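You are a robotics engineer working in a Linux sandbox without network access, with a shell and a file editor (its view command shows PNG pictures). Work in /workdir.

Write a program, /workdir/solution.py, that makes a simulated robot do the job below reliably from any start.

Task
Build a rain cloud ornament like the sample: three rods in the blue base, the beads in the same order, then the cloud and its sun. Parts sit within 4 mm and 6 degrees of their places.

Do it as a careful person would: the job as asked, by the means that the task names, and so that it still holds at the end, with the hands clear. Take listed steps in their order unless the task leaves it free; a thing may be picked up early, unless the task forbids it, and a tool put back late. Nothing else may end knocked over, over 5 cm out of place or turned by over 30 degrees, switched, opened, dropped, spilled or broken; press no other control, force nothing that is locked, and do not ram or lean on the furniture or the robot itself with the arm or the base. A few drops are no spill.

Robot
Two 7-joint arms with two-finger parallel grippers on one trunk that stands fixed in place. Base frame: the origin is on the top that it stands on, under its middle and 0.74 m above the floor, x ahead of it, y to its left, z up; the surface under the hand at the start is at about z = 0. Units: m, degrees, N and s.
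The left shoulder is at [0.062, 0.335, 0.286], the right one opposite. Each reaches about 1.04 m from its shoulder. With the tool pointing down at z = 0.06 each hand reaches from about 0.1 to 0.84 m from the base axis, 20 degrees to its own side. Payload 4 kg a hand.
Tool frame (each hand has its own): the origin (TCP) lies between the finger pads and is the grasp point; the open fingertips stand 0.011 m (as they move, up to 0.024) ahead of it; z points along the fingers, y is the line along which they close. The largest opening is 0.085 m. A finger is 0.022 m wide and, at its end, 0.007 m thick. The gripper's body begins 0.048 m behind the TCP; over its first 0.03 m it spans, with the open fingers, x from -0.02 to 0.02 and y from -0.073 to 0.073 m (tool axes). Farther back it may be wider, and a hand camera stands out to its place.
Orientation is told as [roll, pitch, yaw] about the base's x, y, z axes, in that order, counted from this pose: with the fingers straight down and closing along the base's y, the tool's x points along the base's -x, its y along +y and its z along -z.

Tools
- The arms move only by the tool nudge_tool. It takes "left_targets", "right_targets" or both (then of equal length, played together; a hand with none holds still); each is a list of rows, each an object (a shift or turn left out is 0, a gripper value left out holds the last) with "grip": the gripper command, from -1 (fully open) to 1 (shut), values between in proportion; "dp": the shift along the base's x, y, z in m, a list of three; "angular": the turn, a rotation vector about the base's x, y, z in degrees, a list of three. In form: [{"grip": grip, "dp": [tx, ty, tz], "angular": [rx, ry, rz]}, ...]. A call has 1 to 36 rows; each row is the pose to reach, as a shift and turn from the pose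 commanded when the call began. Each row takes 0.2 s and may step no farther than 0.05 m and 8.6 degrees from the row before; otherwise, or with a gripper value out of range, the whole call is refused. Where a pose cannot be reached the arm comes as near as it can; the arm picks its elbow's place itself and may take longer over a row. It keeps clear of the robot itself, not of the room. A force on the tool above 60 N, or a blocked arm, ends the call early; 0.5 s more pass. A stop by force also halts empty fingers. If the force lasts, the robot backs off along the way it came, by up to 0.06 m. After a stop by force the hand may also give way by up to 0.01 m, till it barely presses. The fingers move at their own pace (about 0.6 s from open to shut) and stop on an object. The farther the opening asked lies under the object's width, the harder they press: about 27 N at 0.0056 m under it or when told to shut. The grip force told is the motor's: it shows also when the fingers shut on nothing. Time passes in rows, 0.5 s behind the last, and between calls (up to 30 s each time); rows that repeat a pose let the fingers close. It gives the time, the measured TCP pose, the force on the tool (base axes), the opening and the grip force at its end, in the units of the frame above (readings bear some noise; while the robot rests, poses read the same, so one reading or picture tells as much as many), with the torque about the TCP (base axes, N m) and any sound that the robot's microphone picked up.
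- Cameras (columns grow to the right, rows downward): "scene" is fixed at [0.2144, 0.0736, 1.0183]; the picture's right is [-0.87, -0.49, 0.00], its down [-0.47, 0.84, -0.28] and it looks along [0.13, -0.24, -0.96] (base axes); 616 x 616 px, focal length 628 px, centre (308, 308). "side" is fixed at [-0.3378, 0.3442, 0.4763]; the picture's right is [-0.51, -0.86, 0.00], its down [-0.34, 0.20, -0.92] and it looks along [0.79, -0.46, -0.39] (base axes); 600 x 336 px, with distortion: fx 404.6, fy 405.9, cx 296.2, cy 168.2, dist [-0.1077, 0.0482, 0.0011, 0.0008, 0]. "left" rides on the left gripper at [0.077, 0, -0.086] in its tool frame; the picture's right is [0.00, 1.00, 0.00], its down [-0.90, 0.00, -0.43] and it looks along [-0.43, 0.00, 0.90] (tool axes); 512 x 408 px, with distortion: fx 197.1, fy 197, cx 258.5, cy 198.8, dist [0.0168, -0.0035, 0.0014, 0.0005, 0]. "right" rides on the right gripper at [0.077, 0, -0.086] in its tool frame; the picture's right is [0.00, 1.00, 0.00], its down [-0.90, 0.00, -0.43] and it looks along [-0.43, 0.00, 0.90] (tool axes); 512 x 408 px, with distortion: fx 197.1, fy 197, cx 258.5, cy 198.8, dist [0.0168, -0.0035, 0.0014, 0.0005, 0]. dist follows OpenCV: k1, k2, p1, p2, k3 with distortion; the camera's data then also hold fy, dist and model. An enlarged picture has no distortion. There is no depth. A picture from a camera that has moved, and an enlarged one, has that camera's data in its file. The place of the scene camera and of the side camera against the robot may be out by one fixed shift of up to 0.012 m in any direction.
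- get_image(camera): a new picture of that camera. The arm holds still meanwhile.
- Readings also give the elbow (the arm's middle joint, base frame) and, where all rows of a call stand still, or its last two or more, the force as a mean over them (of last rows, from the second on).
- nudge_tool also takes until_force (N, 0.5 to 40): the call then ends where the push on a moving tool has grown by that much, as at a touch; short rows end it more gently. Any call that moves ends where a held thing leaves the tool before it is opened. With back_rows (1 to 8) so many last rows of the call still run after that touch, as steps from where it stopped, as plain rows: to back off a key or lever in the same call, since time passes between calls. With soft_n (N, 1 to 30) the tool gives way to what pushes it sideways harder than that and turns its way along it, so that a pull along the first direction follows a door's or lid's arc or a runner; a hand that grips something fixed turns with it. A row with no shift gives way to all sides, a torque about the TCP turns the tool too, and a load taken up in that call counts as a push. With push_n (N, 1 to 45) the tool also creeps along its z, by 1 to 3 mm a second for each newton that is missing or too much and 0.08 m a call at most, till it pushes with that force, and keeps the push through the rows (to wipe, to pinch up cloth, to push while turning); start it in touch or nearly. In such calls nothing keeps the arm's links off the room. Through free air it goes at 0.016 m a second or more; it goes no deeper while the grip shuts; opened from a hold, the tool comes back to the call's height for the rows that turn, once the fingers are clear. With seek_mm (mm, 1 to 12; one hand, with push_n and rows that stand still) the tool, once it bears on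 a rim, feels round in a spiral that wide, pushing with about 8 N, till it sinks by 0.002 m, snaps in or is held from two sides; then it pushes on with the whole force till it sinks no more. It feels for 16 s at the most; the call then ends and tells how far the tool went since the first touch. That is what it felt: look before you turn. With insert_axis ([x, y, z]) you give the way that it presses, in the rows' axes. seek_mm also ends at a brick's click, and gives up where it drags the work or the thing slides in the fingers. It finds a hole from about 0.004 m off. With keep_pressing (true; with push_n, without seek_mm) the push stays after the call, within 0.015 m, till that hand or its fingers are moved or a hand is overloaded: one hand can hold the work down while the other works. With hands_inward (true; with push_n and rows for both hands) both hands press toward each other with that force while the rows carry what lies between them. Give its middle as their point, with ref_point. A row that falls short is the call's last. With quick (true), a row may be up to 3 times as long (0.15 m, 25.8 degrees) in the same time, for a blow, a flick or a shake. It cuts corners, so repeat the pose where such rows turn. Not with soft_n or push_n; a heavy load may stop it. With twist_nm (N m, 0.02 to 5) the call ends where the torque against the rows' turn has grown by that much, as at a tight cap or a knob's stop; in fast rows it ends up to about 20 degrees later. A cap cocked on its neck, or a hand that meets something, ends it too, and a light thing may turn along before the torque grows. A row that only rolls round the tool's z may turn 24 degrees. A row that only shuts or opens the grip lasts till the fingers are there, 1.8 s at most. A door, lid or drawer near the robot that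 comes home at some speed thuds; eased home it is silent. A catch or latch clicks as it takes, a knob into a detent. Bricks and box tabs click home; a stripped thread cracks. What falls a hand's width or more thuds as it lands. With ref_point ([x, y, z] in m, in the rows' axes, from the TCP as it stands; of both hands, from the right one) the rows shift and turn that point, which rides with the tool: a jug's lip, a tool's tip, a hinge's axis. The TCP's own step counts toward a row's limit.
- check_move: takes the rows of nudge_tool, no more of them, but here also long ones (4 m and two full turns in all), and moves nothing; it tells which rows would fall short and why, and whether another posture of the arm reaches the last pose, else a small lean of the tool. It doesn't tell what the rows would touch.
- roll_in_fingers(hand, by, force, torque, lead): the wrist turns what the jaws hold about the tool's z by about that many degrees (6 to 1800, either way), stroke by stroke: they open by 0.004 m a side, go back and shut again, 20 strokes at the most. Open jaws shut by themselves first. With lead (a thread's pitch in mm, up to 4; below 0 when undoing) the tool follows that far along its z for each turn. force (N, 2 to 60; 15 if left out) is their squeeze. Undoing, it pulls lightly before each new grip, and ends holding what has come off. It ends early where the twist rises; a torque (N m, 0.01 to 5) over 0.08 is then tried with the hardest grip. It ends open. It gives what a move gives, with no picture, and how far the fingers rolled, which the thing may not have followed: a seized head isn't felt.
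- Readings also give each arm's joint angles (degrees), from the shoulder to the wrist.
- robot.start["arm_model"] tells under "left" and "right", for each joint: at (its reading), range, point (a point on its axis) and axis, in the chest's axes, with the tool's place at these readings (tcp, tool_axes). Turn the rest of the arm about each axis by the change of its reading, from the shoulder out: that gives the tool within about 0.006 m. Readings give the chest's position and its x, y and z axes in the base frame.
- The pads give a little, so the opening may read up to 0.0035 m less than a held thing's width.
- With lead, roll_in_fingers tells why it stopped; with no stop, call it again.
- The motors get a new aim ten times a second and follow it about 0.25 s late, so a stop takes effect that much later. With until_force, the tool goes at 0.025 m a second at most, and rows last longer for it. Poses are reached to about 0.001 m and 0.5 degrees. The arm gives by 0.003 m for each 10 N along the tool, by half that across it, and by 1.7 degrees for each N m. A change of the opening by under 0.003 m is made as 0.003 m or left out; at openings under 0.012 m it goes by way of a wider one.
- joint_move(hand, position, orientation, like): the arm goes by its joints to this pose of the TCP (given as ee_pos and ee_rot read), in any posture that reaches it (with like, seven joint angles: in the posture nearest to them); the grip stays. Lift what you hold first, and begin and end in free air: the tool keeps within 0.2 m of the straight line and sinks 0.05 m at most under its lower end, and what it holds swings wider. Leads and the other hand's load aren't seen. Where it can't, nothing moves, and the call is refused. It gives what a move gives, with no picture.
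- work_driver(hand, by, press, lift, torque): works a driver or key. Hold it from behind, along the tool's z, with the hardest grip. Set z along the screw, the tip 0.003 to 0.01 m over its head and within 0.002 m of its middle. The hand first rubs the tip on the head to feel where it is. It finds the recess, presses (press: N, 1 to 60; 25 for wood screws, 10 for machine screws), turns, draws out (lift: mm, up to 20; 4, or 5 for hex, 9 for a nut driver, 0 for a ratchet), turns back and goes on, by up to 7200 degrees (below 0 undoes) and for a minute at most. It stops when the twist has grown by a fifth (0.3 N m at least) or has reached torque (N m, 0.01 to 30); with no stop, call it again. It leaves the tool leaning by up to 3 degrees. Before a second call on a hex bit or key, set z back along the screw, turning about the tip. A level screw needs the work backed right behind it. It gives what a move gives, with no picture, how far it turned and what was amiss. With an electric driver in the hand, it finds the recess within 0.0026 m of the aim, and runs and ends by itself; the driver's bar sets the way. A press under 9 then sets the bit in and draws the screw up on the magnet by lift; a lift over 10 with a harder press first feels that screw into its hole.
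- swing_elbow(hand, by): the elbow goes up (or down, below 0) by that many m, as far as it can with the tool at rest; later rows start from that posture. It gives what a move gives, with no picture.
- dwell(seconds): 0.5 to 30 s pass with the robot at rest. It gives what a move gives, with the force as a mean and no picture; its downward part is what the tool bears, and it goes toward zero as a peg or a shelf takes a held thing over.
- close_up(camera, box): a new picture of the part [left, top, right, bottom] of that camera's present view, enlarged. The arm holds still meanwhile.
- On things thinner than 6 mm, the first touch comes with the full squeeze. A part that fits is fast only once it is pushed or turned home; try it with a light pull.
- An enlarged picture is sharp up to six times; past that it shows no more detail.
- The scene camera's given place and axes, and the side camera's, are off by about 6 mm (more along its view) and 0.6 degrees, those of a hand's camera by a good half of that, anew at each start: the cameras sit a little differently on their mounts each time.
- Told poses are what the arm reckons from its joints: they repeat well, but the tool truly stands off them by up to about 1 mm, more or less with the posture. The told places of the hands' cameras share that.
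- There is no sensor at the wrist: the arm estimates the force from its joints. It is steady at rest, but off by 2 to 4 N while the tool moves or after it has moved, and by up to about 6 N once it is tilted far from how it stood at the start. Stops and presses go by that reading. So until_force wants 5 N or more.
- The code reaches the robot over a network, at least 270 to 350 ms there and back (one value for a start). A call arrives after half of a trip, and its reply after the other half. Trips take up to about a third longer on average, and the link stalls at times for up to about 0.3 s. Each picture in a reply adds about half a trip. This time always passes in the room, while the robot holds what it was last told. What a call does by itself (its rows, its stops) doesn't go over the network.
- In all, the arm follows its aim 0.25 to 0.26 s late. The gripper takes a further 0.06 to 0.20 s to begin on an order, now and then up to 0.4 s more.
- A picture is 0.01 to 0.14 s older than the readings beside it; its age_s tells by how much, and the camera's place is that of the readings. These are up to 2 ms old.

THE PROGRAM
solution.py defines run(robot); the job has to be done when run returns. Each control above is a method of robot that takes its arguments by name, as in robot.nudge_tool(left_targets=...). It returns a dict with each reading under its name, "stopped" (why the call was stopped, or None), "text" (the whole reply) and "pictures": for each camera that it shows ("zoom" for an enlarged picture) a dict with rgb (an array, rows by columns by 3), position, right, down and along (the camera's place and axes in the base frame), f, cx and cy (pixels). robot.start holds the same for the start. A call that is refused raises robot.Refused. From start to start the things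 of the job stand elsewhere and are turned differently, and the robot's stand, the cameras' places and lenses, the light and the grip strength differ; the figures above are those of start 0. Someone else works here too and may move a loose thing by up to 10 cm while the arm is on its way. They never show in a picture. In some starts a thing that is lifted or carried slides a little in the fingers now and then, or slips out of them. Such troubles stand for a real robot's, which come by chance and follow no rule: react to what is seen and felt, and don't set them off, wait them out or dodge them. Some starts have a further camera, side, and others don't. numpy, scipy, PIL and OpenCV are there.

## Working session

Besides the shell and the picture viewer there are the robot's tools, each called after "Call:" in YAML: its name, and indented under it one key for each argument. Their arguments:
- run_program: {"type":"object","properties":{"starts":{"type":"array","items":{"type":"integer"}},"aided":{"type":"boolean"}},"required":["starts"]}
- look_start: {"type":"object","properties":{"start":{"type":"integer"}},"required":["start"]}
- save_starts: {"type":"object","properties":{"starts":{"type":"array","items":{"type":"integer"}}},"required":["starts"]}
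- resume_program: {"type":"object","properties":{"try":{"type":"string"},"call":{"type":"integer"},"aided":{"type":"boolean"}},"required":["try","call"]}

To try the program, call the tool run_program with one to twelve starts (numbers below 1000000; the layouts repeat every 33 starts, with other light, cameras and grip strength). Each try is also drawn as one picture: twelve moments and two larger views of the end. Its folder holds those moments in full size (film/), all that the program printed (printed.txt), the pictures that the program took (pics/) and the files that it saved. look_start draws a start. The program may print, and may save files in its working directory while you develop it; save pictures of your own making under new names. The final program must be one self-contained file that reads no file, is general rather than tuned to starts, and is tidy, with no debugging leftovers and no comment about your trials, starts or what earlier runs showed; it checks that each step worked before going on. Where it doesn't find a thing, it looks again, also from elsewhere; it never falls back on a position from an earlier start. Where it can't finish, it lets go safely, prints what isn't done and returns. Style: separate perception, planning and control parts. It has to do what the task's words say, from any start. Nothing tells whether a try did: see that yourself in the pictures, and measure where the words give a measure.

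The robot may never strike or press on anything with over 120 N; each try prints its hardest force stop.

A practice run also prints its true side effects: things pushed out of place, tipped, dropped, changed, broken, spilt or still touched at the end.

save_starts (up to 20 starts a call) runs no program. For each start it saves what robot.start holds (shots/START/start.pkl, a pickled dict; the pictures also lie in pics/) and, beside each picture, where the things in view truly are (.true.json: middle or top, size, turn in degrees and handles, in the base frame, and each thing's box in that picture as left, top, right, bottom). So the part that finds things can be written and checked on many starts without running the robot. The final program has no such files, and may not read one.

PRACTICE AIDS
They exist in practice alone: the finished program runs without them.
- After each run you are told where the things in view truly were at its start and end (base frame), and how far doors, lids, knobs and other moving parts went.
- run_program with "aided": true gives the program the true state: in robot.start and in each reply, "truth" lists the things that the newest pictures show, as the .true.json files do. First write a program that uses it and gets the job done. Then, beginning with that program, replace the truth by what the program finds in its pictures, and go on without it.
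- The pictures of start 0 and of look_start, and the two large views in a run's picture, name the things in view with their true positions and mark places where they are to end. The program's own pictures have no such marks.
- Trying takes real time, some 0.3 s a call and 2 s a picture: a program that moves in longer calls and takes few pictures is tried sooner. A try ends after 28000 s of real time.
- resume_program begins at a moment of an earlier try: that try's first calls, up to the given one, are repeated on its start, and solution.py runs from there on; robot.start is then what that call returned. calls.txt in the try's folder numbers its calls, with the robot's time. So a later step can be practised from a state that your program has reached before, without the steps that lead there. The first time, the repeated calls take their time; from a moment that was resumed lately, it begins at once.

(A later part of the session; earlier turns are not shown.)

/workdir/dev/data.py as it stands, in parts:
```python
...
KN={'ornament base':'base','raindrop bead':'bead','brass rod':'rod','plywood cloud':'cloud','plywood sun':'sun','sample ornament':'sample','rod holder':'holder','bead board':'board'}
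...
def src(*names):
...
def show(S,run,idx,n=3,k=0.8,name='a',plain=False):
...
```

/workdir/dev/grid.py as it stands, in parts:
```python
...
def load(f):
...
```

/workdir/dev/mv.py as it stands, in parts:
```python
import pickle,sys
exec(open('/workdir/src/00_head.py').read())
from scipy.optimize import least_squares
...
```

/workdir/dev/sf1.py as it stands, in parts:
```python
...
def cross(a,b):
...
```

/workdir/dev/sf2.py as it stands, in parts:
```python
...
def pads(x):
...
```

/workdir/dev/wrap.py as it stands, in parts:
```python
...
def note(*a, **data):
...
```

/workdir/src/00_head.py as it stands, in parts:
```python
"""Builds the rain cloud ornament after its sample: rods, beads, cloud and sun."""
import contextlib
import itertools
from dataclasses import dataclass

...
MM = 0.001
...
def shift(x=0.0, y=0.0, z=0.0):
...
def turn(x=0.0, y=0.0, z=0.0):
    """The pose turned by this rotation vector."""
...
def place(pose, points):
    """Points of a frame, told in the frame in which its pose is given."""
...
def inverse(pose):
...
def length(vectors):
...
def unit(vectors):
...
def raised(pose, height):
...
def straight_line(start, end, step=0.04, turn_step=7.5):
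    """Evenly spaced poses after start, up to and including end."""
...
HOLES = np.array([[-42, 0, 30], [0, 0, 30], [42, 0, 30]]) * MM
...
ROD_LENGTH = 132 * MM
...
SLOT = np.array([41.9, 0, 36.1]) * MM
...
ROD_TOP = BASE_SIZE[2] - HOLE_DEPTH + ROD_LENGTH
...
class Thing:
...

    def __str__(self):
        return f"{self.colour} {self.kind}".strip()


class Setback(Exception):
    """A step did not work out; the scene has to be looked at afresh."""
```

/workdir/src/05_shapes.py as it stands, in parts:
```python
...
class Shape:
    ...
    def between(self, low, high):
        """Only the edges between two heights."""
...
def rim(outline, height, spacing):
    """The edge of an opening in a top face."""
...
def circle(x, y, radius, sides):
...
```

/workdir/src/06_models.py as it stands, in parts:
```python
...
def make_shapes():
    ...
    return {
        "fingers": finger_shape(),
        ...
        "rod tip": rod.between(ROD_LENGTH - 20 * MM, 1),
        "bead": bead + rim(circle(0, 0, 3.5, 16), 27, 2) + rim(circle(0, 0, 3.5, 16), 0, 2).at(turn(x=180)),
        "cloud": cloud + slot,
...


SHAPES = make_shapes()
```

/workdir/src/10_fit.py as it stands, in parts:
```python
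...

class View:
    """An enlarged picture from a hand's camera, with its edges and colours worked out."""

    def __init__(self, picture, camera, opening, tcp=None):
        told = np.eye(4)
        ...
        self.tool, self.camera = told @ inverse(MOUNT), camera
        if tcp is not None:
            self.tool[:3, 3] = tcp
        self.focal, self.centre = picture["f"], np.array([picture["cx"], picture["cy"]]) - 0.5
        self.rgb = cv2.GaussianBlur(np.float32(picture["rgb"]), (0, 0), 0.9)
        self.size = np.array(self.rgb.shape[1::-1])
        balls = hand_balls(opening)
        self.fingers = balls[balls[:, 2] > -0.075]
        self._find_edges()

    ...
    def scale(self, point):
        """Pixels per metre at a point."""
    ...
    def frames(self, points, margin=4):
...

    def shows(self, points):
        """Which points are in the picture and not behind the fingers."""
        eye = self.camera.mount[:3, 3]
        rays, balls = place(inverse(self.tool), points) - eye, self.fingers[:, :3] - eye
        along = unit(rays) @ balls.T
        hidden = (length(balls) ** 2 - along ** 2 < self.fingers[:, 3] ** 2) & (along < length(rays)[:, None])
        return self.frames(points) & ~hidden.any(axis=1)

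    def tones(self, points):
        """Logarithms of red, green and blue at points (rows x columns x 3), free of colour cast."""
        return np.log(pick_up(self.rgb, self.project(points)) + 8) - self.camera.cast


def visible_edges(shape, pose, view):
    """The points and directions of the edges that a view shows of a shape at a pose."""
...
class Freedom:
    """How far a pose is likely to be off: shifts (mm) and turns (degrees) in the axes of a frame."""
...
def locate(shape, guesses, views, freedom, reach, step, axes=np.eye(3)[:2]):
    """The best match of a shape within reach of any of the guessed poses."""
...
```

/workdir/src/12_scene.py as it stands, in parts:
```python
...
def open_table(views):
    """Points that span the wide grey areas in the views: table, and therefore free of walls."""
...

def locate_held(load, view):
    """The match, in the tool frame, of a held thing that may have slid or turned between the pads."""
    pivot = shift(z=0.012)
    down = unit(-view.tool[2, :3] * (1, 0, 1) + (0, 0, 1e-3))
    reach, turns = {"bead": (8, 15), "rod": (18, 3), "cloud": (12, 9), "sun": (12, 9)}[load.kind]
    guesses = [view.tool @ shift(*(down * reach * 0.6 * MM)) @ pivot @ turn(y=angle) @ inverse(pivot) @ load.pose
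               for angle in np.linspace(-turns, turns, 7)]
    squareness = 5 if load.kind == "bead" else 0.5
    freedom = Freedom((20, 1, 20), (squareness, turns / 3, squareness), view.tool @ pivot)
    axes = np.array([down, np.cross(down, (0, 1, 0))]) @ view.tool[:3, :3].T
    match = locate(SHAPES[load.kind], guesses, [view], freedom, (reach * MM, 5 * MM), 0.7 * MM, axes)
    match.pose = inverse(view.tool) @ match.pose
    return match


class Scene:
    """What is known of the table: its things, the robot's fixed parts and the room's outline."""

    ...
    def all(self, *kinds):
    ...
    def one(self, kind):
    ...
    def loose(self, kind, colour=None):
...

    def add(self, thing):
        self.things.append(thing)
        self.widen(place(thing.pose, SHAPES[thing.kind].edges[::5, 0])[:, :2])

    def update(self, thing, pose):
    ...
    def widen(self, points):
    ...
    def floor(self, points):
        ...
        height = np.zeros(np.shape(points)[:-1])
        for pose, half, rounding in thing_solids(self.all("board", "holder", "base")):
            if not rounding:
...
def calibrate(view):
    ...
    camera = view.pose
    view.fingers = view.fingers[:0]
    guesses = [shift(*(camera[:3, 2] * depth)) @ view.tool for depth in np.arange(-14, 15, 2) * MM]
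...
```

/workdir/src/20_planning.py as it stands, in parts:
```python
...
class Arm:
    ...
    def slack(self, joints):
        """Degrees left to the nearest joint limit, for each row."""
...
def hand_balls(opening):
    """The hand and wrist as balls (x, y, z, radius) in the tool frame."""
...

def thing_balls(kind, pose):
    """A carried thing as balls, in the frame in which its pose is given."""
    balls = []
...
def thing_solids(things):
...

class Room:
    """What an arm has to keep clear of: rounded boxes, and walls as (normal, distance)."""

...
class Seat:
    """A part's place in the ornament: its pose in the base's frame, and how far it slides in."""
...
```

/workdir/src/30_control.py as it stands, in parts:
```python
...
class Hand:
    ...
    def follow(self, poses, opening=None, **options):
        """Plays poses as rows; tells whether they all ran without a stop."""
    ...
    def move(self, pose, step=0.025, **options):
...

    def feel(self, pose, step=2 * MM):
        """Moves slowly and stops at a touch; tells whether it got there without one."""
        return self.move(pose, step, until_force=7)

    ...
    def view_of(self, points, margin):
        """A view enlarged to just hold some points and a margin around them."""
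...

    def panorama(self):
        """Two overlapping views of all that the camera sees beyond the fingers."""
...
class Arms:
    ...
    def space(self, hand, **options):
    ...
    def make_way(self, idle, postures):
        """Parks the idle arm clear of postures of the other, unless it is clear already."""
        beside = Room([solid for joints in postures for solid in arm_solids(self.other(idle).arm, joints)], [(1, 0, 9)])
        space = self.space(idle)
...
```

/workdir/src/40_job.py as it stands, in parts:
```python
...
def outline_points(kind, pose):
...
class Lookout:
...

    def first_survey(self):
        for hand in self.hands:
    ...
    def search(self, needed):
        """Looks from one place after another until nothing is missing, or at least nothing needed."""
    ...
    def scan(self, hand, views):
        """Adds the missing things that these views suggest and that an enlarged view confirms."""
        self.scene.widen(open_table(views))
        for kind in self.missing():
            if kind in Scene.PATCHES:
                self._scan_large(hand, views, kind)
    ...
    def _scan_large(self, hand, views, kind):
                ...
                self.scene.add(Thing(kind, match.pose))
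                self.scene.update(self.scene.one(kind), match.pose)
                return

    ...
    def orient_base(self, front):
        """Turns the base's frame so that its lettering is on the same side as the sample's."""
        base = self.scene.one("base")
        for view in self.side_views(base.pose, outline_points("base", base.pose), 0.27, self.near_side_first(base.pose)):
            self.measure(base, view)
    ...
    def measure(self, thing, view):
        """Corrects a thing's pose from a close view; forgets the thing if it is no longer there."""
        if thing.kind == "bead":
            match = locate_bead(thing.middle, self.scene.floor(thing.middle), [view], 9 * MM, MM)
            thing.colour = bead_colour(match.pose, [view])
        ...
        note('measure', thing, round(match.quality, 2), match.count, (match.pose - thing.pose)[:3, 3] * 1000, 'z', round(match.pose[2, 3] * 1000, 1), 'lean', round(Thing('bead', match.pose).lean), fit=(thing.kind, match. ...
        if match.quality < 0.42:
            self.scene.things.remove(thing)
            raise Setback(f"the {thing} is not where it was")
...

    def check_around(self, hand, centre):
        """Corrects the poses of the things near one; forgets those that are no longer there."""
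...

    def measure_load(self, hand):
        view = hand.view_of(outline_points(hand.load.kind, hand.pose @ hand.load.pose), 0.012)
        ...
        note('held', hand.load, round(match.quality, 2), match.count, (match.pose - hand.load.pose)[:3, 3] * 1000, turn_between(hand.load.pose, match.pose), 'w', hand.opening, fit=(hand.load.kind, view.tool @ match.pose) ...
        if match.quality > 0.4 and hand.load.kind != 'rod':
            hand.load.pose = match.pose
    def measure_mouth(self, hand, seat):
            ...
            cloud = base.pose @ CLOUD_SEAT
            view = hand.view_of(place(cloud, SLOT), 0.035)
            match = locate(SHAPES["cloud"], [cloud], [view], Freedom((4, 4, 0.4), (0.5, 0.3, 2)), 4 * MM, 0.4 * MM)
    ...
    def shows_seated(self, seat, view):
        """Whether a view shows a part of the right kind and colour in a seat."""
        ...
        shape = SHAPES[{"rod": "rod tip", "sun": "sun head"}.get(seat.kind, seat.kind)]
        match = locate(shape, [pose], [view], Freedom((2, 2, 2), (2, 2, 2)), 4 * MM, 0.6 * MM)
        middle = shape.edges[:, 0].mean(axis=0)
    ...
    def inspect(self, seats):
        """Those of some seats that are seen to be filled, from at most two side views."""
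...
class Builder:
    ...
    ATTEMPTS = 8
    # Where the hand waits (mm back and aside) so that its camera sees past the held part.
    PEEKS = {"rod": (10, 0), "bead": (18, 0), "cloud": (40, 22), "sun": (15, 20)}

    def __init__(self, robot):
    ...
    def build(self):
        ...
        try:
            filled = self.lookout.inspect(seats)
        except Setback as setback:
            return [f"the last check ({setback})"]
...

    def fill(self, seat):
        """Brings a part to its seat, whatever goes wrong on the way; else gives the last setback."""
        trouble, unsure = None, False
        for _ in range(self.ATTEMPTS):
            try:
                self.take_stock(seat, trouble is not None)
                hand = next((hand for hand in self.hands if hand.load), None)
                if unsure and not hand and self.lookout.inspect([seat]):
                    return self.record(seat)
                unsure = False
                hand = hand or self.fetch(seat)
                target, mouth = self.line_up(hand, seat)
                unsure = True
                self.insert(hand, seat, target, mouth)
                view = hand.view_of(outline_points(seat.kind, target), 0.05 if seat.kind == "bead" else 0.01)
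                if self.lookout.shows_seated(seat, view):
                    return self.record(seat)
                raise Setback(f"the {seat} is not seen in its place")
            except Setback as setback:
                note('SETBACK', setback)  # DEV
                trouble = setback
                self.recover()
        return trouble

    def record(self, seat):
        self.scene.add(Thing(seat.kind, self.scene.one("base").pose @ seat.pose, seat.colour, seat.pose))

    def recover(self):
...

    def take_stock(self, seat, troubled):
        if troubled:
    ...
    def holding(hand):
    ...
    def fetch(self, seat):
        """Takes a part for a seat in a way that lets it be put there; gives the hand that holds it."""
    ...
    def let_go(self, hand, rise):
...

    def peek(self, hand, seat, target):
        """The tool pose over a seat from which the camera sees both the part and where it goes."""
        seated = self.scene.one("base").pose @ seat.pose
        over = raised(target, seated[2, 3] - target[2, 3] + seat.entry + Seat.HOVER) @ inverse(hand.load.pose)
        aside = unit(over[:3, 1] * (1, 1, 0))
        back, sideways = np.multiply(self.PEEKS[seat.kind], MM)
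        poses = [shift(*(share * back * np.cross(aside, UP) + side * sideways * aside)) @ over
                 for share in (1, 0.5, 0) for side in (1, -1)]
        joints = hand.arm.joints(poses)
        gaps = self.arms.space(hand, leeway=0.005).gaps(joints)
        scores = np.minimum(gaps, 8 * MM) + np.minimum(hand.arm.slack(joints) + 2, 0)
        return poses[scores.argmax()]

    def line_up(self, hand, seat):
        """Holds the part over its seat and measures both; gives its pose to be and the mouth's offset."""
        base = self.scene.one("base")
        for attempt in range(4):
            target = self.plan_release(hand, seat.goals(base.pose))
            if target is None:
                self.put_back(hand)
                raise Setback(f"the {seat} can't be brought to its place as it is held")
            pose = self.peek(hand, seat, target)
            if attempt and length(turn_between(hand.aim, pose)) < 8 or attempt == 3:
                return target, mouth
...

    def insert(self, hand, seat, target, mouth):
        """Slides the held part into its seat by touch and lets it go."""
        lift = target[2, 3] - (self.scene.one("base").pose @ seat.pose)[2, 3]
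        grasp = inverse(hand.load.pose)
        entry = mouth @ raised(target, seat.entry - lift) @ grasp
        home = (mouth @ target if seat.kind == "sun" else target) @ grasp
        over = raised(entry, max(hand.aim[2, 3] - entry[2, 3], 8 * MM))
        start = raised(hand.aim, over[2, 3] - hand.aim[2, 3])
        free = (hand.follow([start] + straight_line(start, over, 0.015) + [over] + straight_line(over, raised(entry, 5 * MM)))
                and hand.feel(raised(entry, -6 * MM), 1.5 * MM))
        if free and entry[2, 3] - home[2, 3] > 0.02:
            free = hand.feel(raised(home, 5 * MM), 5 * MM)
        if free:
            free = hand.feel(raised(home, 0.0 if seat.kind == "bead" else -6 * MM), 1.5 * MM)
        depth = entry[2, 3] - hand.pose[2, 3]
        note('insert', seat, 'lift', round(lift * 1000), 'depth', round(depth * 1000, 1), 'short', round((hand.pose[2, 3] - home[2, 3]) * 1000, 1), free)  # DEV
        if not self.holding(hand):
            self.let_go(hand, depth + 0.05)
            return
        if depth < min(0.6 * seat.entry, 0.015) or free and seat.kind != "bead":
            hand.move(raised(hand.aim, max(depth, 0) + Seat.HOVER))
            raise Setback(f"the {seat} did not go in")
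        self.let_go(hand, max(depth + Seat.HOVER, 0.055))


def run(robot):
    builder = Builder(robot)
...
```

View /workdir/view/a.png

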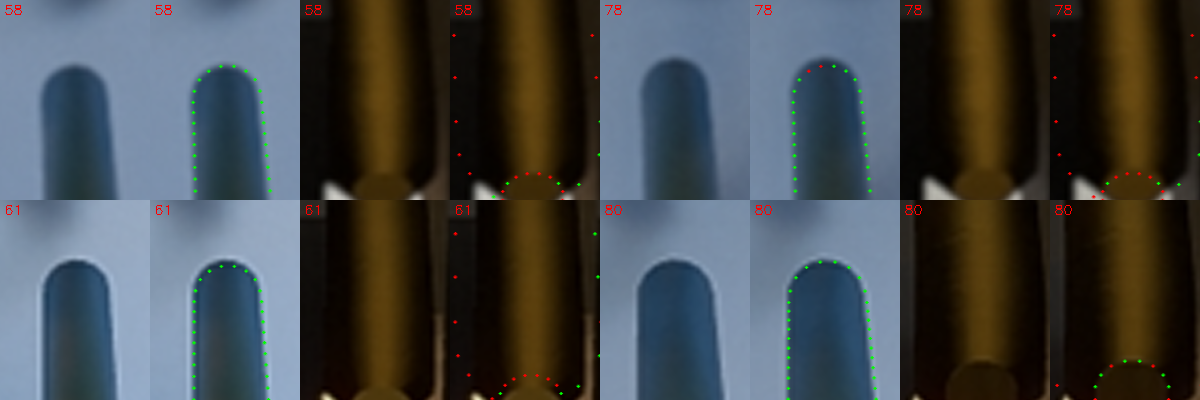

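```bash
cd /workdir && cat > dev/ed.py <<'E'
def rep(p,*pairs):
    p='/workdir/src/'+p; s=open(p).read()
    for a,b in zip(pairs[::2],pairs[1::2]):
        assert s.count(a)==1,(p,s.count(a),a[:80]); s=s.replace(a,b)
    open(p,'w').write(s)
def block(p,start,end,new):
    p='/workdir/src/'+p; s=open(p).read(); assert s.count(start)==1,(p,s.count(start),start)
    i=s.index(start); j=s.index(end,i+1) if end else len(s); open(p,'w').write(s[:i]+new+s[j:])
E
python - <<'E'
import sys; sys.path.insert(0,'dev')
from ed import *
rep('00_head.py','import contextlib\n','import contextlib\nimport copy\n')
rep('06_models.py','''        "bead": bead +''','''        "rod ends": rod.between(-1, 4 * MM) + rod.between(ROD_LENGTH - 4 * MM, 1),
        "bead": bead +''')
rep('10_fit.py','''class View:
''','''def in_the_open(eye, points, balls):
    """Which points have none of the balls (x, y, z, radius) between them and an eye."""
    rays, middles = points - eye, balls[:, :3] - eye
    along = unit(rays) @ middles.T
    hit = length(middles) ** 2 - along ** 2 < balls[:, 3] ** 2
    return ~(hit & (along > 0) & (along < length(rays)[:, None])).any(axis=1)


class View:
''','opening, tcp=None):','opening, tcp):','''        if tcp is not None:
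            self.tool[:3, 3] = tcp
''','''        self.tool[:3, 3] = tcp
''','''        balls = hand_balls(opening)
        self.fingers = balls[balls[:, 2] > -0.075]
''','''        self.screens = finger_balls(opening)  # what hides things from this view, in the tool frame
''')
block('10_fit.py','    def shows(self','    def tones','''    def shows(self, points):
        """Which points are in the picture and not hidden."""
        return self.frames(points) & in_the_open(self.camera.mount[:3, 3], place(inverse(self.tool), points), self.screens)

    def past(self, things):
        """The same view, with these things also hiding what is behind them."""
        view = copy.copy(self)
        for thing in things:
            balls = thing_balls(thing.kind, inverse(self.tool) @ thing.pose)
            near = self.frames(place(self.tool, balls[:, :3]), -0.02 * self.scale(thing.middle))
            view.screens = np.r_[view.screens, balls[near]]
        return view

''')
rep('20_planning.py','''def thing_balls(kind, pose):
    """A carried thing as balls''','''def finger_balls(opening):
    balls = hand_balls(opening)
    return balls[balls[:, 2] > -0.075]


def thing_balls(kind, pose):
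    """A thing as balls''','''    def __str__(self):
        return f"{self.colour} {self.kind}".strip()


def plan_seats''','''    def mouth(self):
        """Points, in the base's frame, all around what the part goes into or onto."""
        rods = HOLES if self.kind == "cloud" else HOLES[np.abs(HOLES[:, 0] - self.pose[0, 3]) < MM]
        tips = [(x, 0, ROD_TOP - below * MM) for x in rods[:, 0] for below in (-2, 15)]
        middles = tips if self.kind in ("bead", "cloud") else [place(self.pose, (0, 0, self.entry))]
        ring = np.c_[circle(0, 0, (10 if self.kind == "sun" else 6) * MM, 6), np.zeros(6)]
        return np.vstack([middle + ring for middle in middles])

    def __str__(self):
        return f"{self.colour} {self.kind}".strip()


def plan_seats''')
block('12_scene.py','def locate_held','class Scene','''def locate_held(load, view):
    """The match, in the tool frame, of a held thing that may have slid or turned between the pads."""
    pivot = shift(z=0.012)
    down = unit(-view.tool[2, :3] * (1, 0, 1) + (0, 0, 1e-3))
    shape, slide, aside, turns = {"bead": ("bead", 8, 5, 15), "rod": ("rod ends", 14, 0.7, 1.5),
                                  "cloud": ("cloud", 12, 5, 9), "sun": ("sun", 12, 5, 9)}[load.kind]
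    guesses = [view.tool @ shift(*(down * slide * 0.6 * MM)) @ pivot @ turn(y=angle) @ inverse(pivot) @ load.pose
               for angle in np.linspace(-turns, turns, 7)]
    squareness = 5 if load.kind == "bead" else 0.5
    freedom = Freedom((20, 1, 20), (squareness, turns / 3, squareness), view.tool @ pivot)
    axes = np.array([down, np.cross(down, (0, 1, 0))]) @ view.tool[:3, :3].T
    match = locate(SHAPES[shape], guesses, [view], freedom, (slide * MM, aside * MM), 0.7 * MM, axes)
    match.pose = inverse(view.tool) @ match.pose
    return match


''')
rep('12_scene.py','view.fingers = view.fingers[:0]','view.screens = view.screens[:0]','''    def add(self, thing):
        self.things.append(thing)
''','''    def near(self, point, kinds, distance):
        """The things of some kinds, but for fitted parts, that come within a distance of a point."""
        return [thing for thing in self.all(*kinds) if thing.seat is None
                and Room(thing_solids([thing]), NO_WALLS).gaps(point[None, None], 0.0)[0] < distance]

    def forget(self, thing):
        """Drops a thing, and what rests on it, from what is known."""
        riders = [part for part in self.all("bead", "rod", "sun") if part.seat is None
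                  and thing in self.near(part.pose[:3, 3], SUPPORTS, 0.01)]
        self.things = [other for other in self.things if other is not thing and other not in riders]

    def add(self, thing):
        """Takes in a thing. Beads that were placed without knowing that it may bear them are dropped."""
        self.things.append(thing)
        for bead in self.loose("bead"):
            if thing in self.near(bead.middle, SUPPORTS, 0.012):
                self.forget(bead)
        self.update(thing, thing.pose)
''','self.all("board", "holder", "base")','self.all(*SUPPORTS)','''class Scene:
''','''SUPPORTS = ("board", "holder", "base")


class Scene:
''')
rep('20_planning.py','''class Room:
''','''NO_WALLS = [(1, 0, np.inf)]


class Room:
''')
rep('30_control.py','[(1, 0, 9)]','NO_WALLS','''    def panorama(self):''','''    def would_see(self, poses, points):
        """For each tool pose, the share of the points that the camera would see past fingers and load."""
        balls = np.r_[finger_balls(self.opening), thing_balls(self.load.kind, self.load.pose)]
        field = 0.46 * np.array(self.lens["rgb"].shape[1::-1]) / self.lens["f"]
        shares = []
        for pose in poses:
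            local = place(inverse(pose @ self.camera.mount), points)
            framed = (np.abs(local[:, :2]) < field * local[:, 2:]).all(axis=1)
            shares.append((framed & in_the_open(self.camera.mount[:3, 3], place(inverse(pose), points), balls)).mean())
        return np.array(shares)

    def panorama(self):''')

rep('40_job.py','''        self.scene.widen(open_table(views))
''','''        self.scene.widen(open_table(views))
        self.recheck([thing for thing in self.scene.all("bead", *Scene.PATCHES) if thing.seat is None], views)
''','''                self.scene.update(self.scene.one(kind), match.pose)
''','','''    def first_survey(self):''','''    def onto(self, view, subject=None):
        """A view in which all known things but its subject may be in the way."""
        loads = [Thing(hand.load.kind, hand.aim @ hand.load.pose) for hand in self.hands if hand.load]
        return view.past([thing for thing in self.scene.things if thing is not subject] + loads)

    def first_survey(self):''','''no longer there."""
        if thing.kind == "bead":''','''no longer there."""
        view = self.onto(view, thing)
        if thing.kind == "bead":''','''        if match.quality < 0.42:
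            self.scene.things.remove(thing)''','''        if match.quality < 0.5:
            self.scene.forget(thing)'''," and hand.load.kind != 'rod'",'',
'''view = hand.view_of(place(cloud, SLOT), 0.035)''','''view = self.onto(hand.view_of(place(cloud, SLOT), 0.035), self.scene.one("cloud"))''')
block('40_job.py','    def check_around','    def measure_load','''    def recheck(self, things, views):
        """Forgets those things that the views show to be gone; gives the poses of those seen well."""
        seen = {}
        for thing in things:
            match = locate(SHAPES[thing.kind], [thing.pose], [self.onto(view, thing) for view in views],
                           Freedom((5, 5, 0.5), (0.1, 0.1, 2)), 6 * MM, 1.5 * MM)
            if match.count > 45: note('  near', thing, round(match.quality, 2), match.count, (match.pose - thing.pose)[:3, 3] * 1000, fit=(thing.kind, match.pose))  # DEV
            if match.count > 45 and match.quality > 0.55:
                seen[thing] = match.pose
            elif match.count > 45 and match.quality < 0.3:
                self.scene.forget(thing)
        return seen

    def check_around(self, hand, centre):
        """Makes sure that the things near one are where they were, and corrects their poses."""
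        near = [thing for thing in self.scene.near(centre.middle, ("bead", *Scene.PATCHES), 0.08) if thing is not centre]
        if near:
            view = hand.view_of(np.vstack([outline_points(thing.kind, thing.pose) for thing in near]), 0.01)
            for thing, pose in self.recheck(near, [view]).items():
                self.scene.update(thing, pose)
        for thing in near:
            if thing not in self.scene.things:
                raise Setback(f"the {thing} is not where it was")

''')
rep('40_job.py','''        match = locate(shape, [pose], [view], Freedom((2, 2, 2)''','''        view = self.onto(view, next((part for part in self.scene.things if part.seat is seat.pose), None))
        match = locate(shape, [pose], [view], Freedom((2, 2, 2)''',
'''    # Where the hand waits (mm back and aside) so that its camera sees past the held part.
    PEEKS = {"rod": (10, 0), "bead": (18, 0), "cloud": (40, 22), "sun": (15, 20)}
''','''    PROBES = np.vstack([(0, 0), circle(0, 0, 1.5, 6), circle(0, 0, 3.2, 7)]) * MM  # offsets tried at a mouth
''','''        try:
            filled = self.lookout.inspect(seats)''','''        seats = [seat for seat in seats if seat.kind != "rod"]  # by now the rods show only by what they carry
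        try:
            filled = self.lookout.inspect(seats)''')
block('40_job.py','    def fill(self','    def record','''    def fill(self, seat):
        """Brings a part to its seat, whatever goes wrong on the way; else gives the last setback."""
        trouble, unsure = None, False
        for _ in range(self.ATTEMPTS):
            try:
                self.find_base()
                hand = next((hand for hand in self.hands if hand.load), None)
                if unsure and not hand and self.lookout.inspect([seat]):
                    return self.record(seat)
                if trouble:
                    self.lookout.search([] if hand or self.scene.loose(seat.kind, seat.colour) else [seat.kind])
                    self.find_base()
                unsure = False
                hand = hand or self.fetch(seat)
                unsure = True
                self.fit(hand, seat)
                pose = self.scene.one("base").pose @ seat.pose
                if self.lookout.shows_seated(seat, hand.view_of(outline_points(seat.kind, pose), 0.015)):
                    return self.record(seat)
                raise Setback(f"the {seat} is not seen in its place")
            except Setback as setback:
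                note('SETBACK', setback)  # DEV
                trouble = setback
                self.recover()
        return trouble

''')
block('40_job.py','    def take_stock','        base = self.scene.one("base")\n        if not base','''    def find_base(self):
        if not self.scene.one("base"):
            self.lookout.search(["base"])
''')
block('40_job.py','    def peek(self','    def line_up','''    def peek(self, hand, seat, target):
        """The tool pose near a seat from which the camera sees both the part and where it goes."""
        base = self.scene.one("base").pose
        over = raised(target, (base @ seat.pose - target)[2, 3] + seat.entry + Seat.HOVER) @ inverse(hand.load.pose)
        offsets = np.vstack([(0, 0)] + [circle(0, 0, radius * MM, 12) for radius in (12, 20, 30, 45, 70, 100, 140)])
        poses = np.array([shift(*offset) @ over for offset in offsets])
        joints = hand.arm.joints(poses)
        gaps = self.arms.space(hand, leeway=0.005).gaps(joints)
        hindrance = np.maximum(8 - gaps / MM, 0) / 4 + np.maximum(-2 - hand.arm.slack(joints), 0)
        hindrance[1:] = np.maximum.accumulate(hindrance[1:].reshape(-1, 12)).ravel()
        scores = (3 * hand.would_see(poses, place(base, seat.mouth())) - length(offsets) / 0.08 - hindrance
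                  + 6 * np.minimum(hand.would_see(poses, outline_points("base", base)), 0.6))
        return poses[scores.argmax()]

    def fit(self, hand, seat):
        """Puts the held part in its seat, feeling around for the mouth if it meets a rim."""
        for probe in self.PROBES:
            target, mouth = self.line_up(hand, seat)
            if self.insert(hand, seat, shift(*probe) @ target, mouth):
                return
        raise Setback(f"the {seat} did not go in")

''')
block('40_job.py','    def insert(self','def run(','''    def insert(self, hand, seat, target, mouth):
        """Slides the held part into its seat by touch and lets it go; tells whether it left the hand."""
        lift = target[2, 3] - (self.scene.one("base").pose @ seat.pose)[2, 3]
        grasp = inverse(hand.load.pose)
        entry = mouth @ raised(target, seat.entry - lift) @ grasp
        home = (mouth @ target if seat.kind == "sun" else target) @ grasp
        end = home if seat.kind == "bead" else raised(home, -6 * MM)
        over = raised(entry, max(hand.aim[2, 3] - entry[2, 3], 8 * MM))
        start = raised(hand.aim, over[2, 3] - hand.aim[2, 3])
        free = (hand.follow([start] + straight_line(start, over, 0.015) + [over] + straight_line(over, raised(entry, 5 * MM)))
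                and hand.feel(raised(entry, -6 * MM), 1.5 * MM))
        if free and entry[2, 3] - home[2, 3] > 0.02:
            free = hand.feel(raised(home, 5 * MM), 5 * MM)
        free = free and hand.feel(end, 1.5 * MM)
        if entry[2, 3] - hand.pose[2, 3] > 5 * MM and hand.pose[2, 3] - home[2, 3] > 2.5 * MM and self.holding(hand):
            free = hand.feel(end, 1.5 * MM, force=18)
        depth = entry[2, 3] - hand.pose[2, 3]
        note('insert', seat, 'lift', round(lift * 1000), 'depth', round(depth * 1000, 1), 'short', round((hand.pose[2, 3] - home[2, 3]) * 1000, 1), free)  # DEV
        if self.holding(hand) and (depth < min(0.6 * seat.entry, 0.015) or free and seat.kind != "bead"):
            hand.move(raised(hand.aim, max(depth, 0) + Seat.HOVER))
            return False
        self.let_go(hand, max(depth + Seat.HOVER, 0.055))
        return True


''')
rep('30_control.py','def feel(self, pose, step=2 * MM):','def feel(self, pose, step, force=7):','until_force=7','until_force=force')
E
cat > dev/rep.py <<'E'
import sys,glob,re,os,pickle,numpy as np
sys.path.insert(0,'/workdir/dev')
from data import KN
for d in sorted(sum((glob.glob(f'/workdir/runs/{a}*') for a in sys.argv[1:]),[]),key=lambda d:(d.split('_start')[0],int(d.split('start')[-1]))):
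    L=open(d+'/notes.txt').read().splitlines(); print('==',os.path.basename(d),L[-1].split(']')[0][1:],open(d+'/printed.txt').read().strip()[-200:])
    last=None; n=0
    for l in L:
        m=re.search(r'held .*?\[(.*?)\] \[(.*?)\]',l); odd=False
        if m:
            a,b=(np.array(x.split(),float) for x in m.groups()); odd=np.abs(a).max()>3 or np.abs(b[:2]).max()>4
        m=re.search(r'(measure|held|seated\?|mouth) [a-z ]+ ([\d.]+) ',l)
        if m and float(m.group(2))<0.55: odd=True
        m=re.search(r'insert .* short (\S+)',l)
        if m and abs(float(m.group(1)))>2.2: odd=True
        if odd or re.search('SETBACK|REFUSED|NO WAY|Error',l) or ('stopped' in l and 'as was asked' not in l):
            t=l.split('] ',1)[-1]
            if t!=last and n<int(os.environ.get('N',14)): print('  ',re.sub(r' t=\d+ cpu=\d+','',l)[:135]); n+=1
            last=t
E
./build.sh dev
```

```text
1920 solution.py
```

Call:
run_program:
  starts: [1,2,6,8,10,13]
  aided: true

```text
start 1: the program ran to its end; ended at 407 s after 268 calls; force stops 0; side effects: none; picture: runs/009_start1/film.png
truly, at the start (base frame, m): ornament base middle [0.391, -0.145, 0.015], turned -36.0 degrees; raindrop bead middle [0.245, -0.187, 0.014], turned 167.0 degrees; raindrop bead middle [0.353, -0.025, 0.014], turned 105.0 degrees; raindrop bead middle [0.27, -0.057, 0.014], turned -169.0 degrees; raindrop bead middle [0.184, 0.048, 0.026], turned -94.0 degrees; raindrop bead middle [0.431, -0.07, 0.014], turned 165.0 degrees; raindrop bead middle [0.332, 0.018, 0.014], turned 140.0 degrees; raindrop bead middle [0.18, 0.195, 0.01], turned -145.0 degrees; raindrop bead middle [0.303, -0.24, 0.014], turned -60.0 degrees; raindrop bead middle [0.067, 0.07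, 0.014], turned 48.0 degrees; brass rod middle [0.527, -0.28, 0.076], turned -68.0 degrees; brass rod middle [0.544, -0.322, 0.076], turned -68.0 degrees; brass rod middle [0.561, -0.364, 0.076], turned -68.0 degrees; plywood cloud middle [0.616, -0.201, 0.029], turned -79.0 degrees; plywood sun middle [0.527, -0.399, 0.039], turned -68.0 degrees; rod holder middle [0.502, -0.35, 0.02], turned -68.0 degrees
truly, at the end (base frame, m): ornament base middle [0.391, -0.145, 0.015], turned -36.0 degrees; raindrop bead middle [0.391, -0.145, 0.071], turned -176.0 degrees; raindrop bead middle [0.392, -0.145, 0.098], turned 84.0 degrees; raindrop bead middle [0.357, -0.122, 0.098], turned -141.0 degrees; raindrop bead middle [0.4, 0.007, 0.014], turned -77.0 degrees; raindrop bead middle [0.357, -0.121, 0.044], turned -158.0 degrees; raindrop bead middle [0.357, -0.121, 0.071], turned 142.0 degrees; raindrop bead middle [0.18, 0.195, 0.01], turned -145.0 degrees; raindrop bead middle [0.391, -0.146, 0.044], turned 7.0 degrees; raindrop bead middle [0.067, 0.07, 0.014], turned 48.0 degrees; brass rod middle [0.391, -0.145, 0.072], turned -21.0 degrees; brass rod middle [0.357, -0.121, 0.072], turned -35.0 degrees; brass rod middle [0.426, -0.169, 0.072], turned -51.0 degrees; plywood cloud middle [0.616, -0.201, 0.029], turned -79.0 degrees; plywood sun middle [0.527, -0.399, 0.039], turned -68.0 degrees; sample ornament middle [0.636, 0.003, 0.121], turned -36.0 degrees
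Not done: white bead (the white bead is out of the hands' reach), teal bead, blue bead, cloud, sun

start 2: the program ran to its end; ended at 412 s after 266 calls; force stops 0; side effects: none; picture: runs/009_start2/film.png
truly, at the start (base frame, m): ornament base middle [0.232, -0.126, 0.015], turned 131.0 degrees; raindrop bead middle [0.418, 0.103, 0.014], turned 164.0 degrees; raindrop bead middle [0.302, -0.009, 0.014], turned -105.0 degrees; raindrop bead middle [0.12, 0.188, 0.01], turned 159.0 degrees; raindrop bead middle [0.428, 0.039, 0.014], turned -101.0 degrees; raindrop bead middle [0.354, -0.082, 0.014], turned 106.0 degrees; raindrop bead middle [0.417, -0.14, 0.014], turned 40.0 degrees; raindrop bead middle [0.422, -0.055, 0.014], turned -52.0 degrees; raindrop bead middle [0.425, 0.173, 0.014], turned -84.0 degrees; raindrop bead middle [0.335, 0.251, 0.014], turned -76.0 degrees; brass rod middle [0.255, -0.28, 0.076], turned -98.0 degrees; brass rod middle [0.249, -0.325, 0.076], turned -98.0 degrees; brass rod middle [0.243, -0.37, 0.076], turned -98.0 degrees; plywood cloud middle [0.375, -0.273, 0.029], turned 61.0 degrees; plywood sun middle [0.196, -0.383, 0.039], turned -98.0 degrees; sample ornament middle [0.578, -0.121, 0.121], turned -72.0 degrees
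truly, at the end (base frame, m): ornament base middle [0.232, -0.126, 0.015], turned 131.0 degrees; raindrop bead middle [0.259, -0.158, 0.044], turned 127.0 degrees; raindrop bead middle [0.204, -0.095, 0.044], turned -109.0 degrees; raindrop bead middle [0.12, 0.188, 0.01], turned 159.0 degrees; raindrop bead middle [0.232, -0.127, 0.044], turned -99.0 degrees; raindrop bead middle [0.231, -0.127, 0.071], turned 95.0 degrees; raindrop bead middle [0.233, -0.127, 0.098], turned 39.0 degrees; raindrop bead middle [0.26, -0.158, 0.071], turned -42.0 degrees; raindrop bead middle [0.26, -0.159, 0.098], turned -132.0 degrees; raindrop bead middle [0.335, 0.251, 0.014], turned -76.0 degrees; brass rod middle [0.232, -0.127, 0.072], turned -94.0 degrees; brass rod middle [0.259, -0.158, 0.072], turned -79.0 degrees; brass rod middle [0.204, -0.095, 0.072], turned -94.0 degrees; plywood cloud middle [0.375, -0.273, 0.029], turned 61.0 degrees; plywood sun middle [0.196, -0.383, 0.039], turned -98.0 degrees; bead board middle [0.165, 0.096, 0.01], turned -72.0 degrees
Not done: teal bead (the teal bead is out of the hands' reach), blue bead, cloud, sun

start 6: the program ran to its end; ended at 654 s after 382 calls; force stops 0; side effects: none; picture: runs/009_start6/film.png
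truly, at the start (base frame, m): ornament base middle [0.364, 0.104, 0.015], turned 164.0 degrees; raindrop bead middle [-0.051, 0.066, 0.014], turned 40.0 degrees; raindrop bead middle [0.192, 0.145, 0.014], turned -178.0 degrees; raindrop bead middle [0.064, 0.185, 0.014], turned -168.0 degrees; raindrop bead middle [0.319, -0.06, 0.014], turned -44.0 degrees; raindrop bead middle [-0.028, 0.109, 0.014], turned -21.0 degrees; raindrop bead middle [0.164, -0.018, 0.014], turned 118.0 degrees; raindrop bead middle [0.425, -0.077, 0.014], turned -115.0 degrees; raindrop bead middle [0.177, 0.069, 0.026], turned 61.0 degrees; raindrop bead middle [0.218, -0.157, 0.014], turned 129.0 degrees; brass rod middle [0.411, -0.174, 0.076], turned -34.0 degrees; brass rod middle [0.448, -0.2, 0.076], turned -34.0 degrees; brass rod middle [0.485, -0.225, 0.076], turned -34.0 degrees; plywood cloud middle [0.294, -0.379, 0.029], turned -47.0 degrees; plywood sun middle [0.476, -0.273, 0.039], turned -34.0 degrees; rod holder middle [0.428, -0.247, 0.02], turned -34.0 degrees
truly, at the end (base frame, m): ornament base middle [0.364, 0.104, 0.015], turned 164.0 degrees; raindrop bead middle [0.324, 0.117, 0.098], turned 100.0 degrees; raindrop bead middle [0.405, 0.093, 0.071], turned 139.0 degrees; raindrop bead middle [0.324, 0.116, 0.071], turned -131.0 degrees; raindrop bead middle [0.405, 0.093, 0.098], turned -53.0 degrees; raindrop bead middle [0.405, 0.093, 0.044], turned -62.0 degrees; raindrop bead middle [0.324, 0.116, 0.044], turned 98.0 degrees; raindrop bead middle [0.365, 0.105, 0.098], turned -96.0 degrees; raindrop bead middle [0.364, 0.105, 0.044], turned -6.0 degrees; raindrop bead middle [0.365, 0.105, 0.071], turned 169.0 degrees; brass rod middle [0.364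, 0.105, 0.072], turned -16.0 degrees; brass rod middle [0.405, 0.093, 0.072], turned -16.0 degrees; brass rod middle [0.324, 0.117, 0.072], turned -16.0 degrees; plywood cloud middle [0.364, 0.106, 0.151], turned 164.0 degrees; plywood sun middle [0.324, 0.117, 0.172], turned -16.0 degrees; bead board middle [0.103, 0.088, 0.01], turned -45.0 degrees
The ornament is built.

start 8: the program ran to its end; ended at 634 s after 363 calls; force stops 0; side effects: none; picture: runs/009_start8/film.png
truly, at the start (base frame, m): ornament base middle [0.312, -0.082, 0.015], turned -93.0 degrees; raindrop bead middle [0.219, -0.058, 0.014], turned 58.0 degrees; raindrop bead middle [0.415, -0.011, 0.014], turned 84.0 degrees; raindrop bead middle [0.42, 0.102, 0.014], turned -4.0 degrees; raindrop bead middle [0.346, 0.142, 0.014], turned -103.0 degrees; raindrop bead middle [0.227, -0.172, 0.014], turned -42.0 degrees; raindrop bead middle [0.402, 0.177, 0.014], turned 164.0 degrees; raindrop bead middle [0.307, 0.277, 0.014], turned -99.0 degrees; raindrop bead middle [0.254, 0.163, 0.026], turned 76.0 degrees; raindrop bead middle [0.199, -0.111, 0.014], turned -39.0 degrees; brass rod middle [0.345, -0.288, 0.076], turned -86.0 degrees; brass rod middle [0.348, -0.333, 0.076], turned -86.0 degrees; brass rod middle [0.352, -0.378, 0.076], turned -86.0 degrees; plywood cloud middle [0.465, -0.122, 0.029], turned 34.0 degrees; plywood sun middle [0.308, -0.401, 0.039], turned -86.0 degrees; sample ornament middle [0.551, -0.355, 0.121], turned -70.0 degrees
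truly, at the end (base frame, m): ornament base middle [0.312, -0.083, 0.015], turned -93.0 degrees; raindrop bead middle [0.312, -0.083, 0.071], turned 17.0 degrees; raindrop bead middle [0.313, -0.082, 0.098], turned 65.0 degrees; raindrop bead middle [0.315, -0.04, 0.098], turned 5.0 degrees; raindrop bead middle [0.31, -0.124, 0.071], turned -166.0 degrees; raindrop bead middle [0.31, -0.124, 0.098], turned -10.0 degrees; raindrop bead middle [0.314, -0.041, 0.071], turned 178.0 degrees; raindrop bead middle [0.31, -0.124, 0.044], turned -108.0 degrees; raindrop bead middle [0.312, -0.083, 0.044], turned 5.0 degrees; raindrop bead middle [0.314, -0.041, 0.044], turned -47.0 degrees; brass rod middle [0.312, -0.082, 0.072], turned -79.0 degrees; brass rod middle [0.315, -0.041, 0.072], turned -79.0 degrees; brass rod middle [0.31, -0.124, 0.072], turned -33.0 degrees; plywood cloud middle [0.312, -0.084, 0.151], turned -94.0 degrees; plywood sun middle [0.31, -0.125, 0.172], turned 86.0 degrees; bead board middle [0.254, 0.14, 0.01], turned -77.0 degrees
The ornament is built.

start 10: the program ran to its end; ended at 678 s after 405 calls; force stops 0; side effects: none; picture: runs/009_start10/film.png
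truly, at the start (base frame, m): ornament base middle [0.375, -0.362, 0.015], turned -115.0 degrees; raindrop bead middle [0.2, -0.138, 0.014], turned 95.0 degrees; raindrop bead middle [0.377, -0.006, 0.014], turned -80.0 degrees; raindrop bead middle [0.172, 0.057, 0.026], turned 163.0 degrees; raindrop bead middle [0.325, -0.086, 0.014], turned -28.0 degrees; raindrop bead middle [0.136, -0.16, 0.014], turned 2.0 degrees; raindrop bead middle [0.338, -0.176, 0.014], turned 136.0 degrees; raindrop bead middle [0.26, 0.159, 0.014], turned 90.0 degrees; raindrop bead middle [0.378, -0.097, 0.014], turned 74.0 degrees; raindrop bead middle [0.201, 0.137, 0.026], turned -24.0 degrees; brass rod middle [0.254, -0.398, 0.076], turned -91.0 degrees; brass rod middle [0.254, -0.443, 0.076], turned -91.0 degrees; brass rod middle [0.253, -0.488, 0.076], turned -91.0 degrees; plywood cloud middle [0.156, -0.271, 0.029], turned -108.0 degrees; plywood sun middle [0.208, -0.507, 0.039], turned -91.0 degrees; sample ornament middle [0.523, -0.384, 0.121], turned -84.0 degrees
truly, at the end (base frame, m): ornament base middle [0.376, -0.362, 0.015], turned -115.0 degrees; raindrop bead middle [0.394, -0.323, 0.044], turned 88.0 degrees; raindrop bead middle [0.376, -0.362, 0.098], turned -93.0 degrees; raindrop bead middle [0.358, -0.4, 0.071], turned 76.0 degrees; raindrop bead middle [0.394, -0.323, 0.098], turned -33.0 degrees; raindrop bead middle [0.358, -0.4, 0.098], turned 62.0 degrees; raindrop bead middle [0.358, -0.4, 0.044], turned 162.0 degrees; raindrop bead middle [0.393, -0.323, 0.071], turned 67.0 degrees; raindrop bead middle [0.375, -0.362, 0.044], turned 61.0 degrees; raindrop bead middle [0.375, -0.362, 0.071], turned -97.0 degrees; brass rod middle [0.376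, -0.362, 0.072], turned -86.0 degrees; brass rod middle [0.393, -0.323, 0.072], turned -85.0 degrees; brass rod middle [0.358, -0.4, 0.072], turned -39.0 degrees; plywood cloud middle [0.156, -0.271, 0.029], turned -108.0 degrees; plywood sun middle [0.208, -0.507, 0.039], turned -91.0 degrees; sample ornament middle [0.523, -0.384, 0.121], turned -84.0 degrees
Not done: cloud (the cloud is out of the hands' reach), sun

start 13: the program ran to its end; ended at 614 s after 363 calls; force stops 0; side effects: none; picture: runs/009_start13/film.png
truly, at the start (base frame, m): ornament base middle [0.149, -0.188, 0.015], turned -5.0 degrees; raindrop bead middle [0.436, -0.03, 0.014], turned 33.0 degrees; raindrop bead middle [0.479, 0.085, 0.014], turned -15.0 degrees; raindrop bead middle [0.323, 0.162, 0.026], turned -73.0 degrees; raindrop bead middle [0.316, -0.186, 0.014], turned 76.0 degrees; raindrop bead middle [0.447, -0.109, 0.014], turned 172.0 degrees; raindrop bead middle [0.252, -0.096, 0.014], turned 172.0 degrees; raindrop bead middle [0.325, -0.014, 0.014], turned -41.0 degrees; raindrop bead middle [0.376, 0.214, 0.014], turned 110.0 degrees; raindrop bead middle [0.474, -0.195, 0.014], turned 17.0 degrees; brass rod middle [0.5, -0.311, 0.076], turned -117.0 degrees; brass rod middle [0.48, -0.351, 0.076], turned -117.0 degrees; brass rod middle [0.459, -0.391, 0.076], turned -117.0 degrees; plywood cloud middle [0.198, -0.356, 0.029], turned -132.0 degrees; plywood sun middle [0.41, -0.389, 0.039], turned -117.0 degrees; sample ornament middle [0.598, -0.384, 0.121], turned -89.0 degrees
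truly, at the end (base frame, m): ornament base middle [0.149, -0.188, 0.015], turned -6.0 degrees; raindrop bead middle [0.191, -0.193, 0.098], turned 34.0 degrees; raindrop bead middle [0.19, -0.192, 0.044], turned -5.0 degrees; raindrop bead middle [0.107, -0.185, 0.098], turned 161.0 degrees; raindrop bead middle [0.149, -0.188, 0.044], turned 99.0 degrees; raindrop bead middle [0.149, -0.188, 0.071], turned 154.0 degrees; raindrop bead middle [0.149, -0.189, 0.098], turned -177.0 degrees; raindrop bead middle [0.107, -0.184, 0.071], turned -96.0 degrees; raindrop bead middle [0.191, -0.192, 0.071], turned 125.0 degrees; raindrop bead middle [0.107, -0.184, 0.044], turned 38.0 degrees; brass rod middle [0.149, -0.189, 0.072], turned -155.0 degrees; brass rod middle [0.107, -0.184, 0.072], turned -124.0 degrees; brass rod middle [0.191, -0.192, 0.072], turned -156.0 degrees; plywood cloud middle [0.15, -0.189, 0.151], turned -5.0 degrees; plywood sun middle [0.191, -0.193, 0.172], turned 175.0 degrees; rod holder middle [0.43, -0.337, 0.02], turned -117.0 degrees
The ornament is built.
```

```bash
cd /workdir && python dev/rep.py 009
```

```text
== 009_start1 266 t=403 cpu=26 Not done: white bead (the white bead is out of the hands' reach), teal bead, blue bead, cloud, sun
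   [265] SETBACK the white bead is out of the hands' reach
== 009_start2 264 t=408 cpu=24 Not done: teal bead (the teal bead is out of the hands' reach), blue bead, cloud, sun
   [68] held rod 0.51 30 [ 0.5 -0.1 -0.4] [0.1 0.1 0. ] w 0.006
   [107] held rod 0.54 33 [-0.5 -0.1  1.6] [0.1 0.4 0. ] w 0.006
   [263] SETBACK the teal bead is out of the hands' reach
== 009_start6 380 t=651 cpu=28 The ornament is built.
   [126] held teal bead 0.4 70 [-2.   0.4  1.7] [-1.7  6.6  0.5] w 0.0229
   [130] held teal bead 0.86 68 [ 1.2  0.4 -4. ] [-3.1 -7.3  3.7] w 0.0229
   [378] seated? teal bead 0.45 34 [-1.1 -2.2 -1.1] [-0.6 -0.1 -0. ]
   [378] seated? white bead 0.5 68 [ 1.6  1.4 -1. ] [ 0.   0.1 -0. ]
   [378] seated? blue bead 0.4 33 [-0.8 -2.5 -0.5] [-0.3  0.1 -0.3]
== 009_start8 361 t=631 cpu=27 The ornament is built.
   [86] held rod 0.63 32 [-1.5 -0.1  4.8] [0.1 1.  0. ] w 0.0056
   [90] insert rod lift 0 depth 26.4 short -2.4 False
   [361] seated? white bead 0.49 70 [ 1.1  0.1 -0.8] [0.3 1.  0. ]
   [361] seated? blue bead 0.52 22 [1.8 0.3 0.3] [ 0.1 -0.2  0.1]
== 009_start10 403 t=675 cpu=34 Not done: cloud (the cloud is out of the hands' reach), sun
   [62] REFUSED joint_move it found no way there; nothing moved
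   [83] held rod 0.52 32 [-1.  -0.1  2.2] [0.1 0.2 0. ] w 0.0056
   [91] held rod 0.5 32 [ 0.5  0.  -0.9] [-0.  -0.1 -0. ] w 0.0056
   [94] insert rod lift 0 depth 1.4 short 22.6 False
   [98] held rod 0.55 35 [-4.8  0.   0.7] [ 0.  -2.1  0. ] w 0.0056
   [102] insert rod lift 0 depth 28.1 short -4.1 True
   [126] held rod 0.48 33 [-0.8 -0.1  3.4] [0.  0.7 0. ] w 0.0056
   [134] held rod 0.52 33 [ 1.1  0.  -1. ] [-0.   0.2 -0. ] w 0.0056
   [223] held white bead 0.38 71 [-2.3 -0.1  4.5] [0.9 5.3 2.2] w 0.0232
   [330] held teal bead 0.45 70 [-0.5 -0.4 -0.8] [0.1 0.6 0.7] w 0.0229
   [348] stopped joint_move stopped (right hand): the held thing left the tool; the commanded pose is now the measured one
   [348] SETBACK the right arm did not get through
   [353] seated? blue bead 0.08 69 [ 0.3 -2.8  1.4] [ 0.5 -0.5 -0. ]
   [357] seated? blue bead 0.07 68 [-2.3  1.1  1.9] [-0.4  0.3  0. ]
== 009_start13 361 t=611 cpu=29 The ornament is built.
   [70] held rod 0.52 27 [-1.5  0.1  2. ] [-0.  0.  0.] w 0.0055
   [89] held rod 0.54 29 [-0.9  0.7  1.9] [-0.2  0.1  0.1] w 0.0061
   [357] seated? teal bead 0.44 32 [ 0.3  2.1 -0.6] [ 0.4 -0.3  0.2]
   [357] seated? blue bead 0.4 32 [-0.1 -0.1 -0.2] [ 0.1  0.  -0.1]
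```

```bash
cd /workdir && sed -n '/^\[6[0-9] /,/^\[11[0-9] /p' runs/009_start10/notes.txt | cut -c1-130 | grep -v "near\|stopped" | head -24; python - <<'E'
import sys; sys.path.insert(0,'dev')
from data import *
S=src(); S.note=lambda *a,**k:None
show(S,'009_start10',[83,91,98,126,223,330],3)
E
```

```text
[61 t=93 cpu=15]   large cloud 0.72 0.84 1.0
[61 t=93 cpu=15] scan left missing [] 9
[62 t=93 cpu=15] REFUSED joint_move it found no way there; nothing moved
[67 t=112 cpu=16] sample 0.81 [['blue', 'white', 'teal'], ['teal', 'blue', 'white'], ['white', 'teal', 'blue']] -1 True
[71 t=123 cpu=16] measure base 0.91 190 [ 1.2 -0.1  0.1] z 0.2 lean 0
[71 t=123 cpu=16] base side 1 65.12993762503447
[71 t=123 cpu=16] PLAN rod left 2.2 slant 20 open 0.022 [ 254.  -397.    76.7]
[76 t=130 cpu=16] measure rod 0.88 38 [ 0.7 -0.2 -0. ] z 10.7 lean 0
[79 t=137 cpu=16] grip 0.0056 [-0.1  0.2  0.1]
[82 t=140 cpu=16] measure base 0.93 104 [-0.1  0.7  0.3] z 0.4 lean 0
[83 t=140 cpu=16] held rod 0.52 32 [-1.  -0.1  2.2] [0.1 0.2 0. ] w 0.0056
[87 t=149 cpu=16] insert rod lift 0 depth 26.1 short -2.1 True
[90 t=151 cpu=16] measure base 0.92 104 [-0.3 -1.3  0.4] z 0.7 lean 0
[91 t=151 cpu=16] held rod 0.5 32 [ 0.5  0.  -0.9] [-0.  -0.1 -0. ] w 0.0056
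[94 t=158 cpu=16] insert rod lift 0 depth 1.4 short 22.6 False
[97 t=160 cpu=17] measure base 0.92 104 [ 0.5 -0.1  0.7] z 1.5 lean 0
[98 t=160 cpu=17] held rod 0.55 35 [-4.8  0.   0.7] [ 0.  -2.1  0. ] w 0.0056
[102 t=169 cpu=17] insert rod lift 0 depth 28.1 short -4.1 True
[105 t=171 cpu=17] measure base 0.92 105 [ 0.2  0.4 -1.1] z 0.4 lean 0
[106 t=171 cpu=17] held rod 0.62 33 [ 1.7  0.1 -1.4] [-0.   0.3 -0. ] w 0.0056
```

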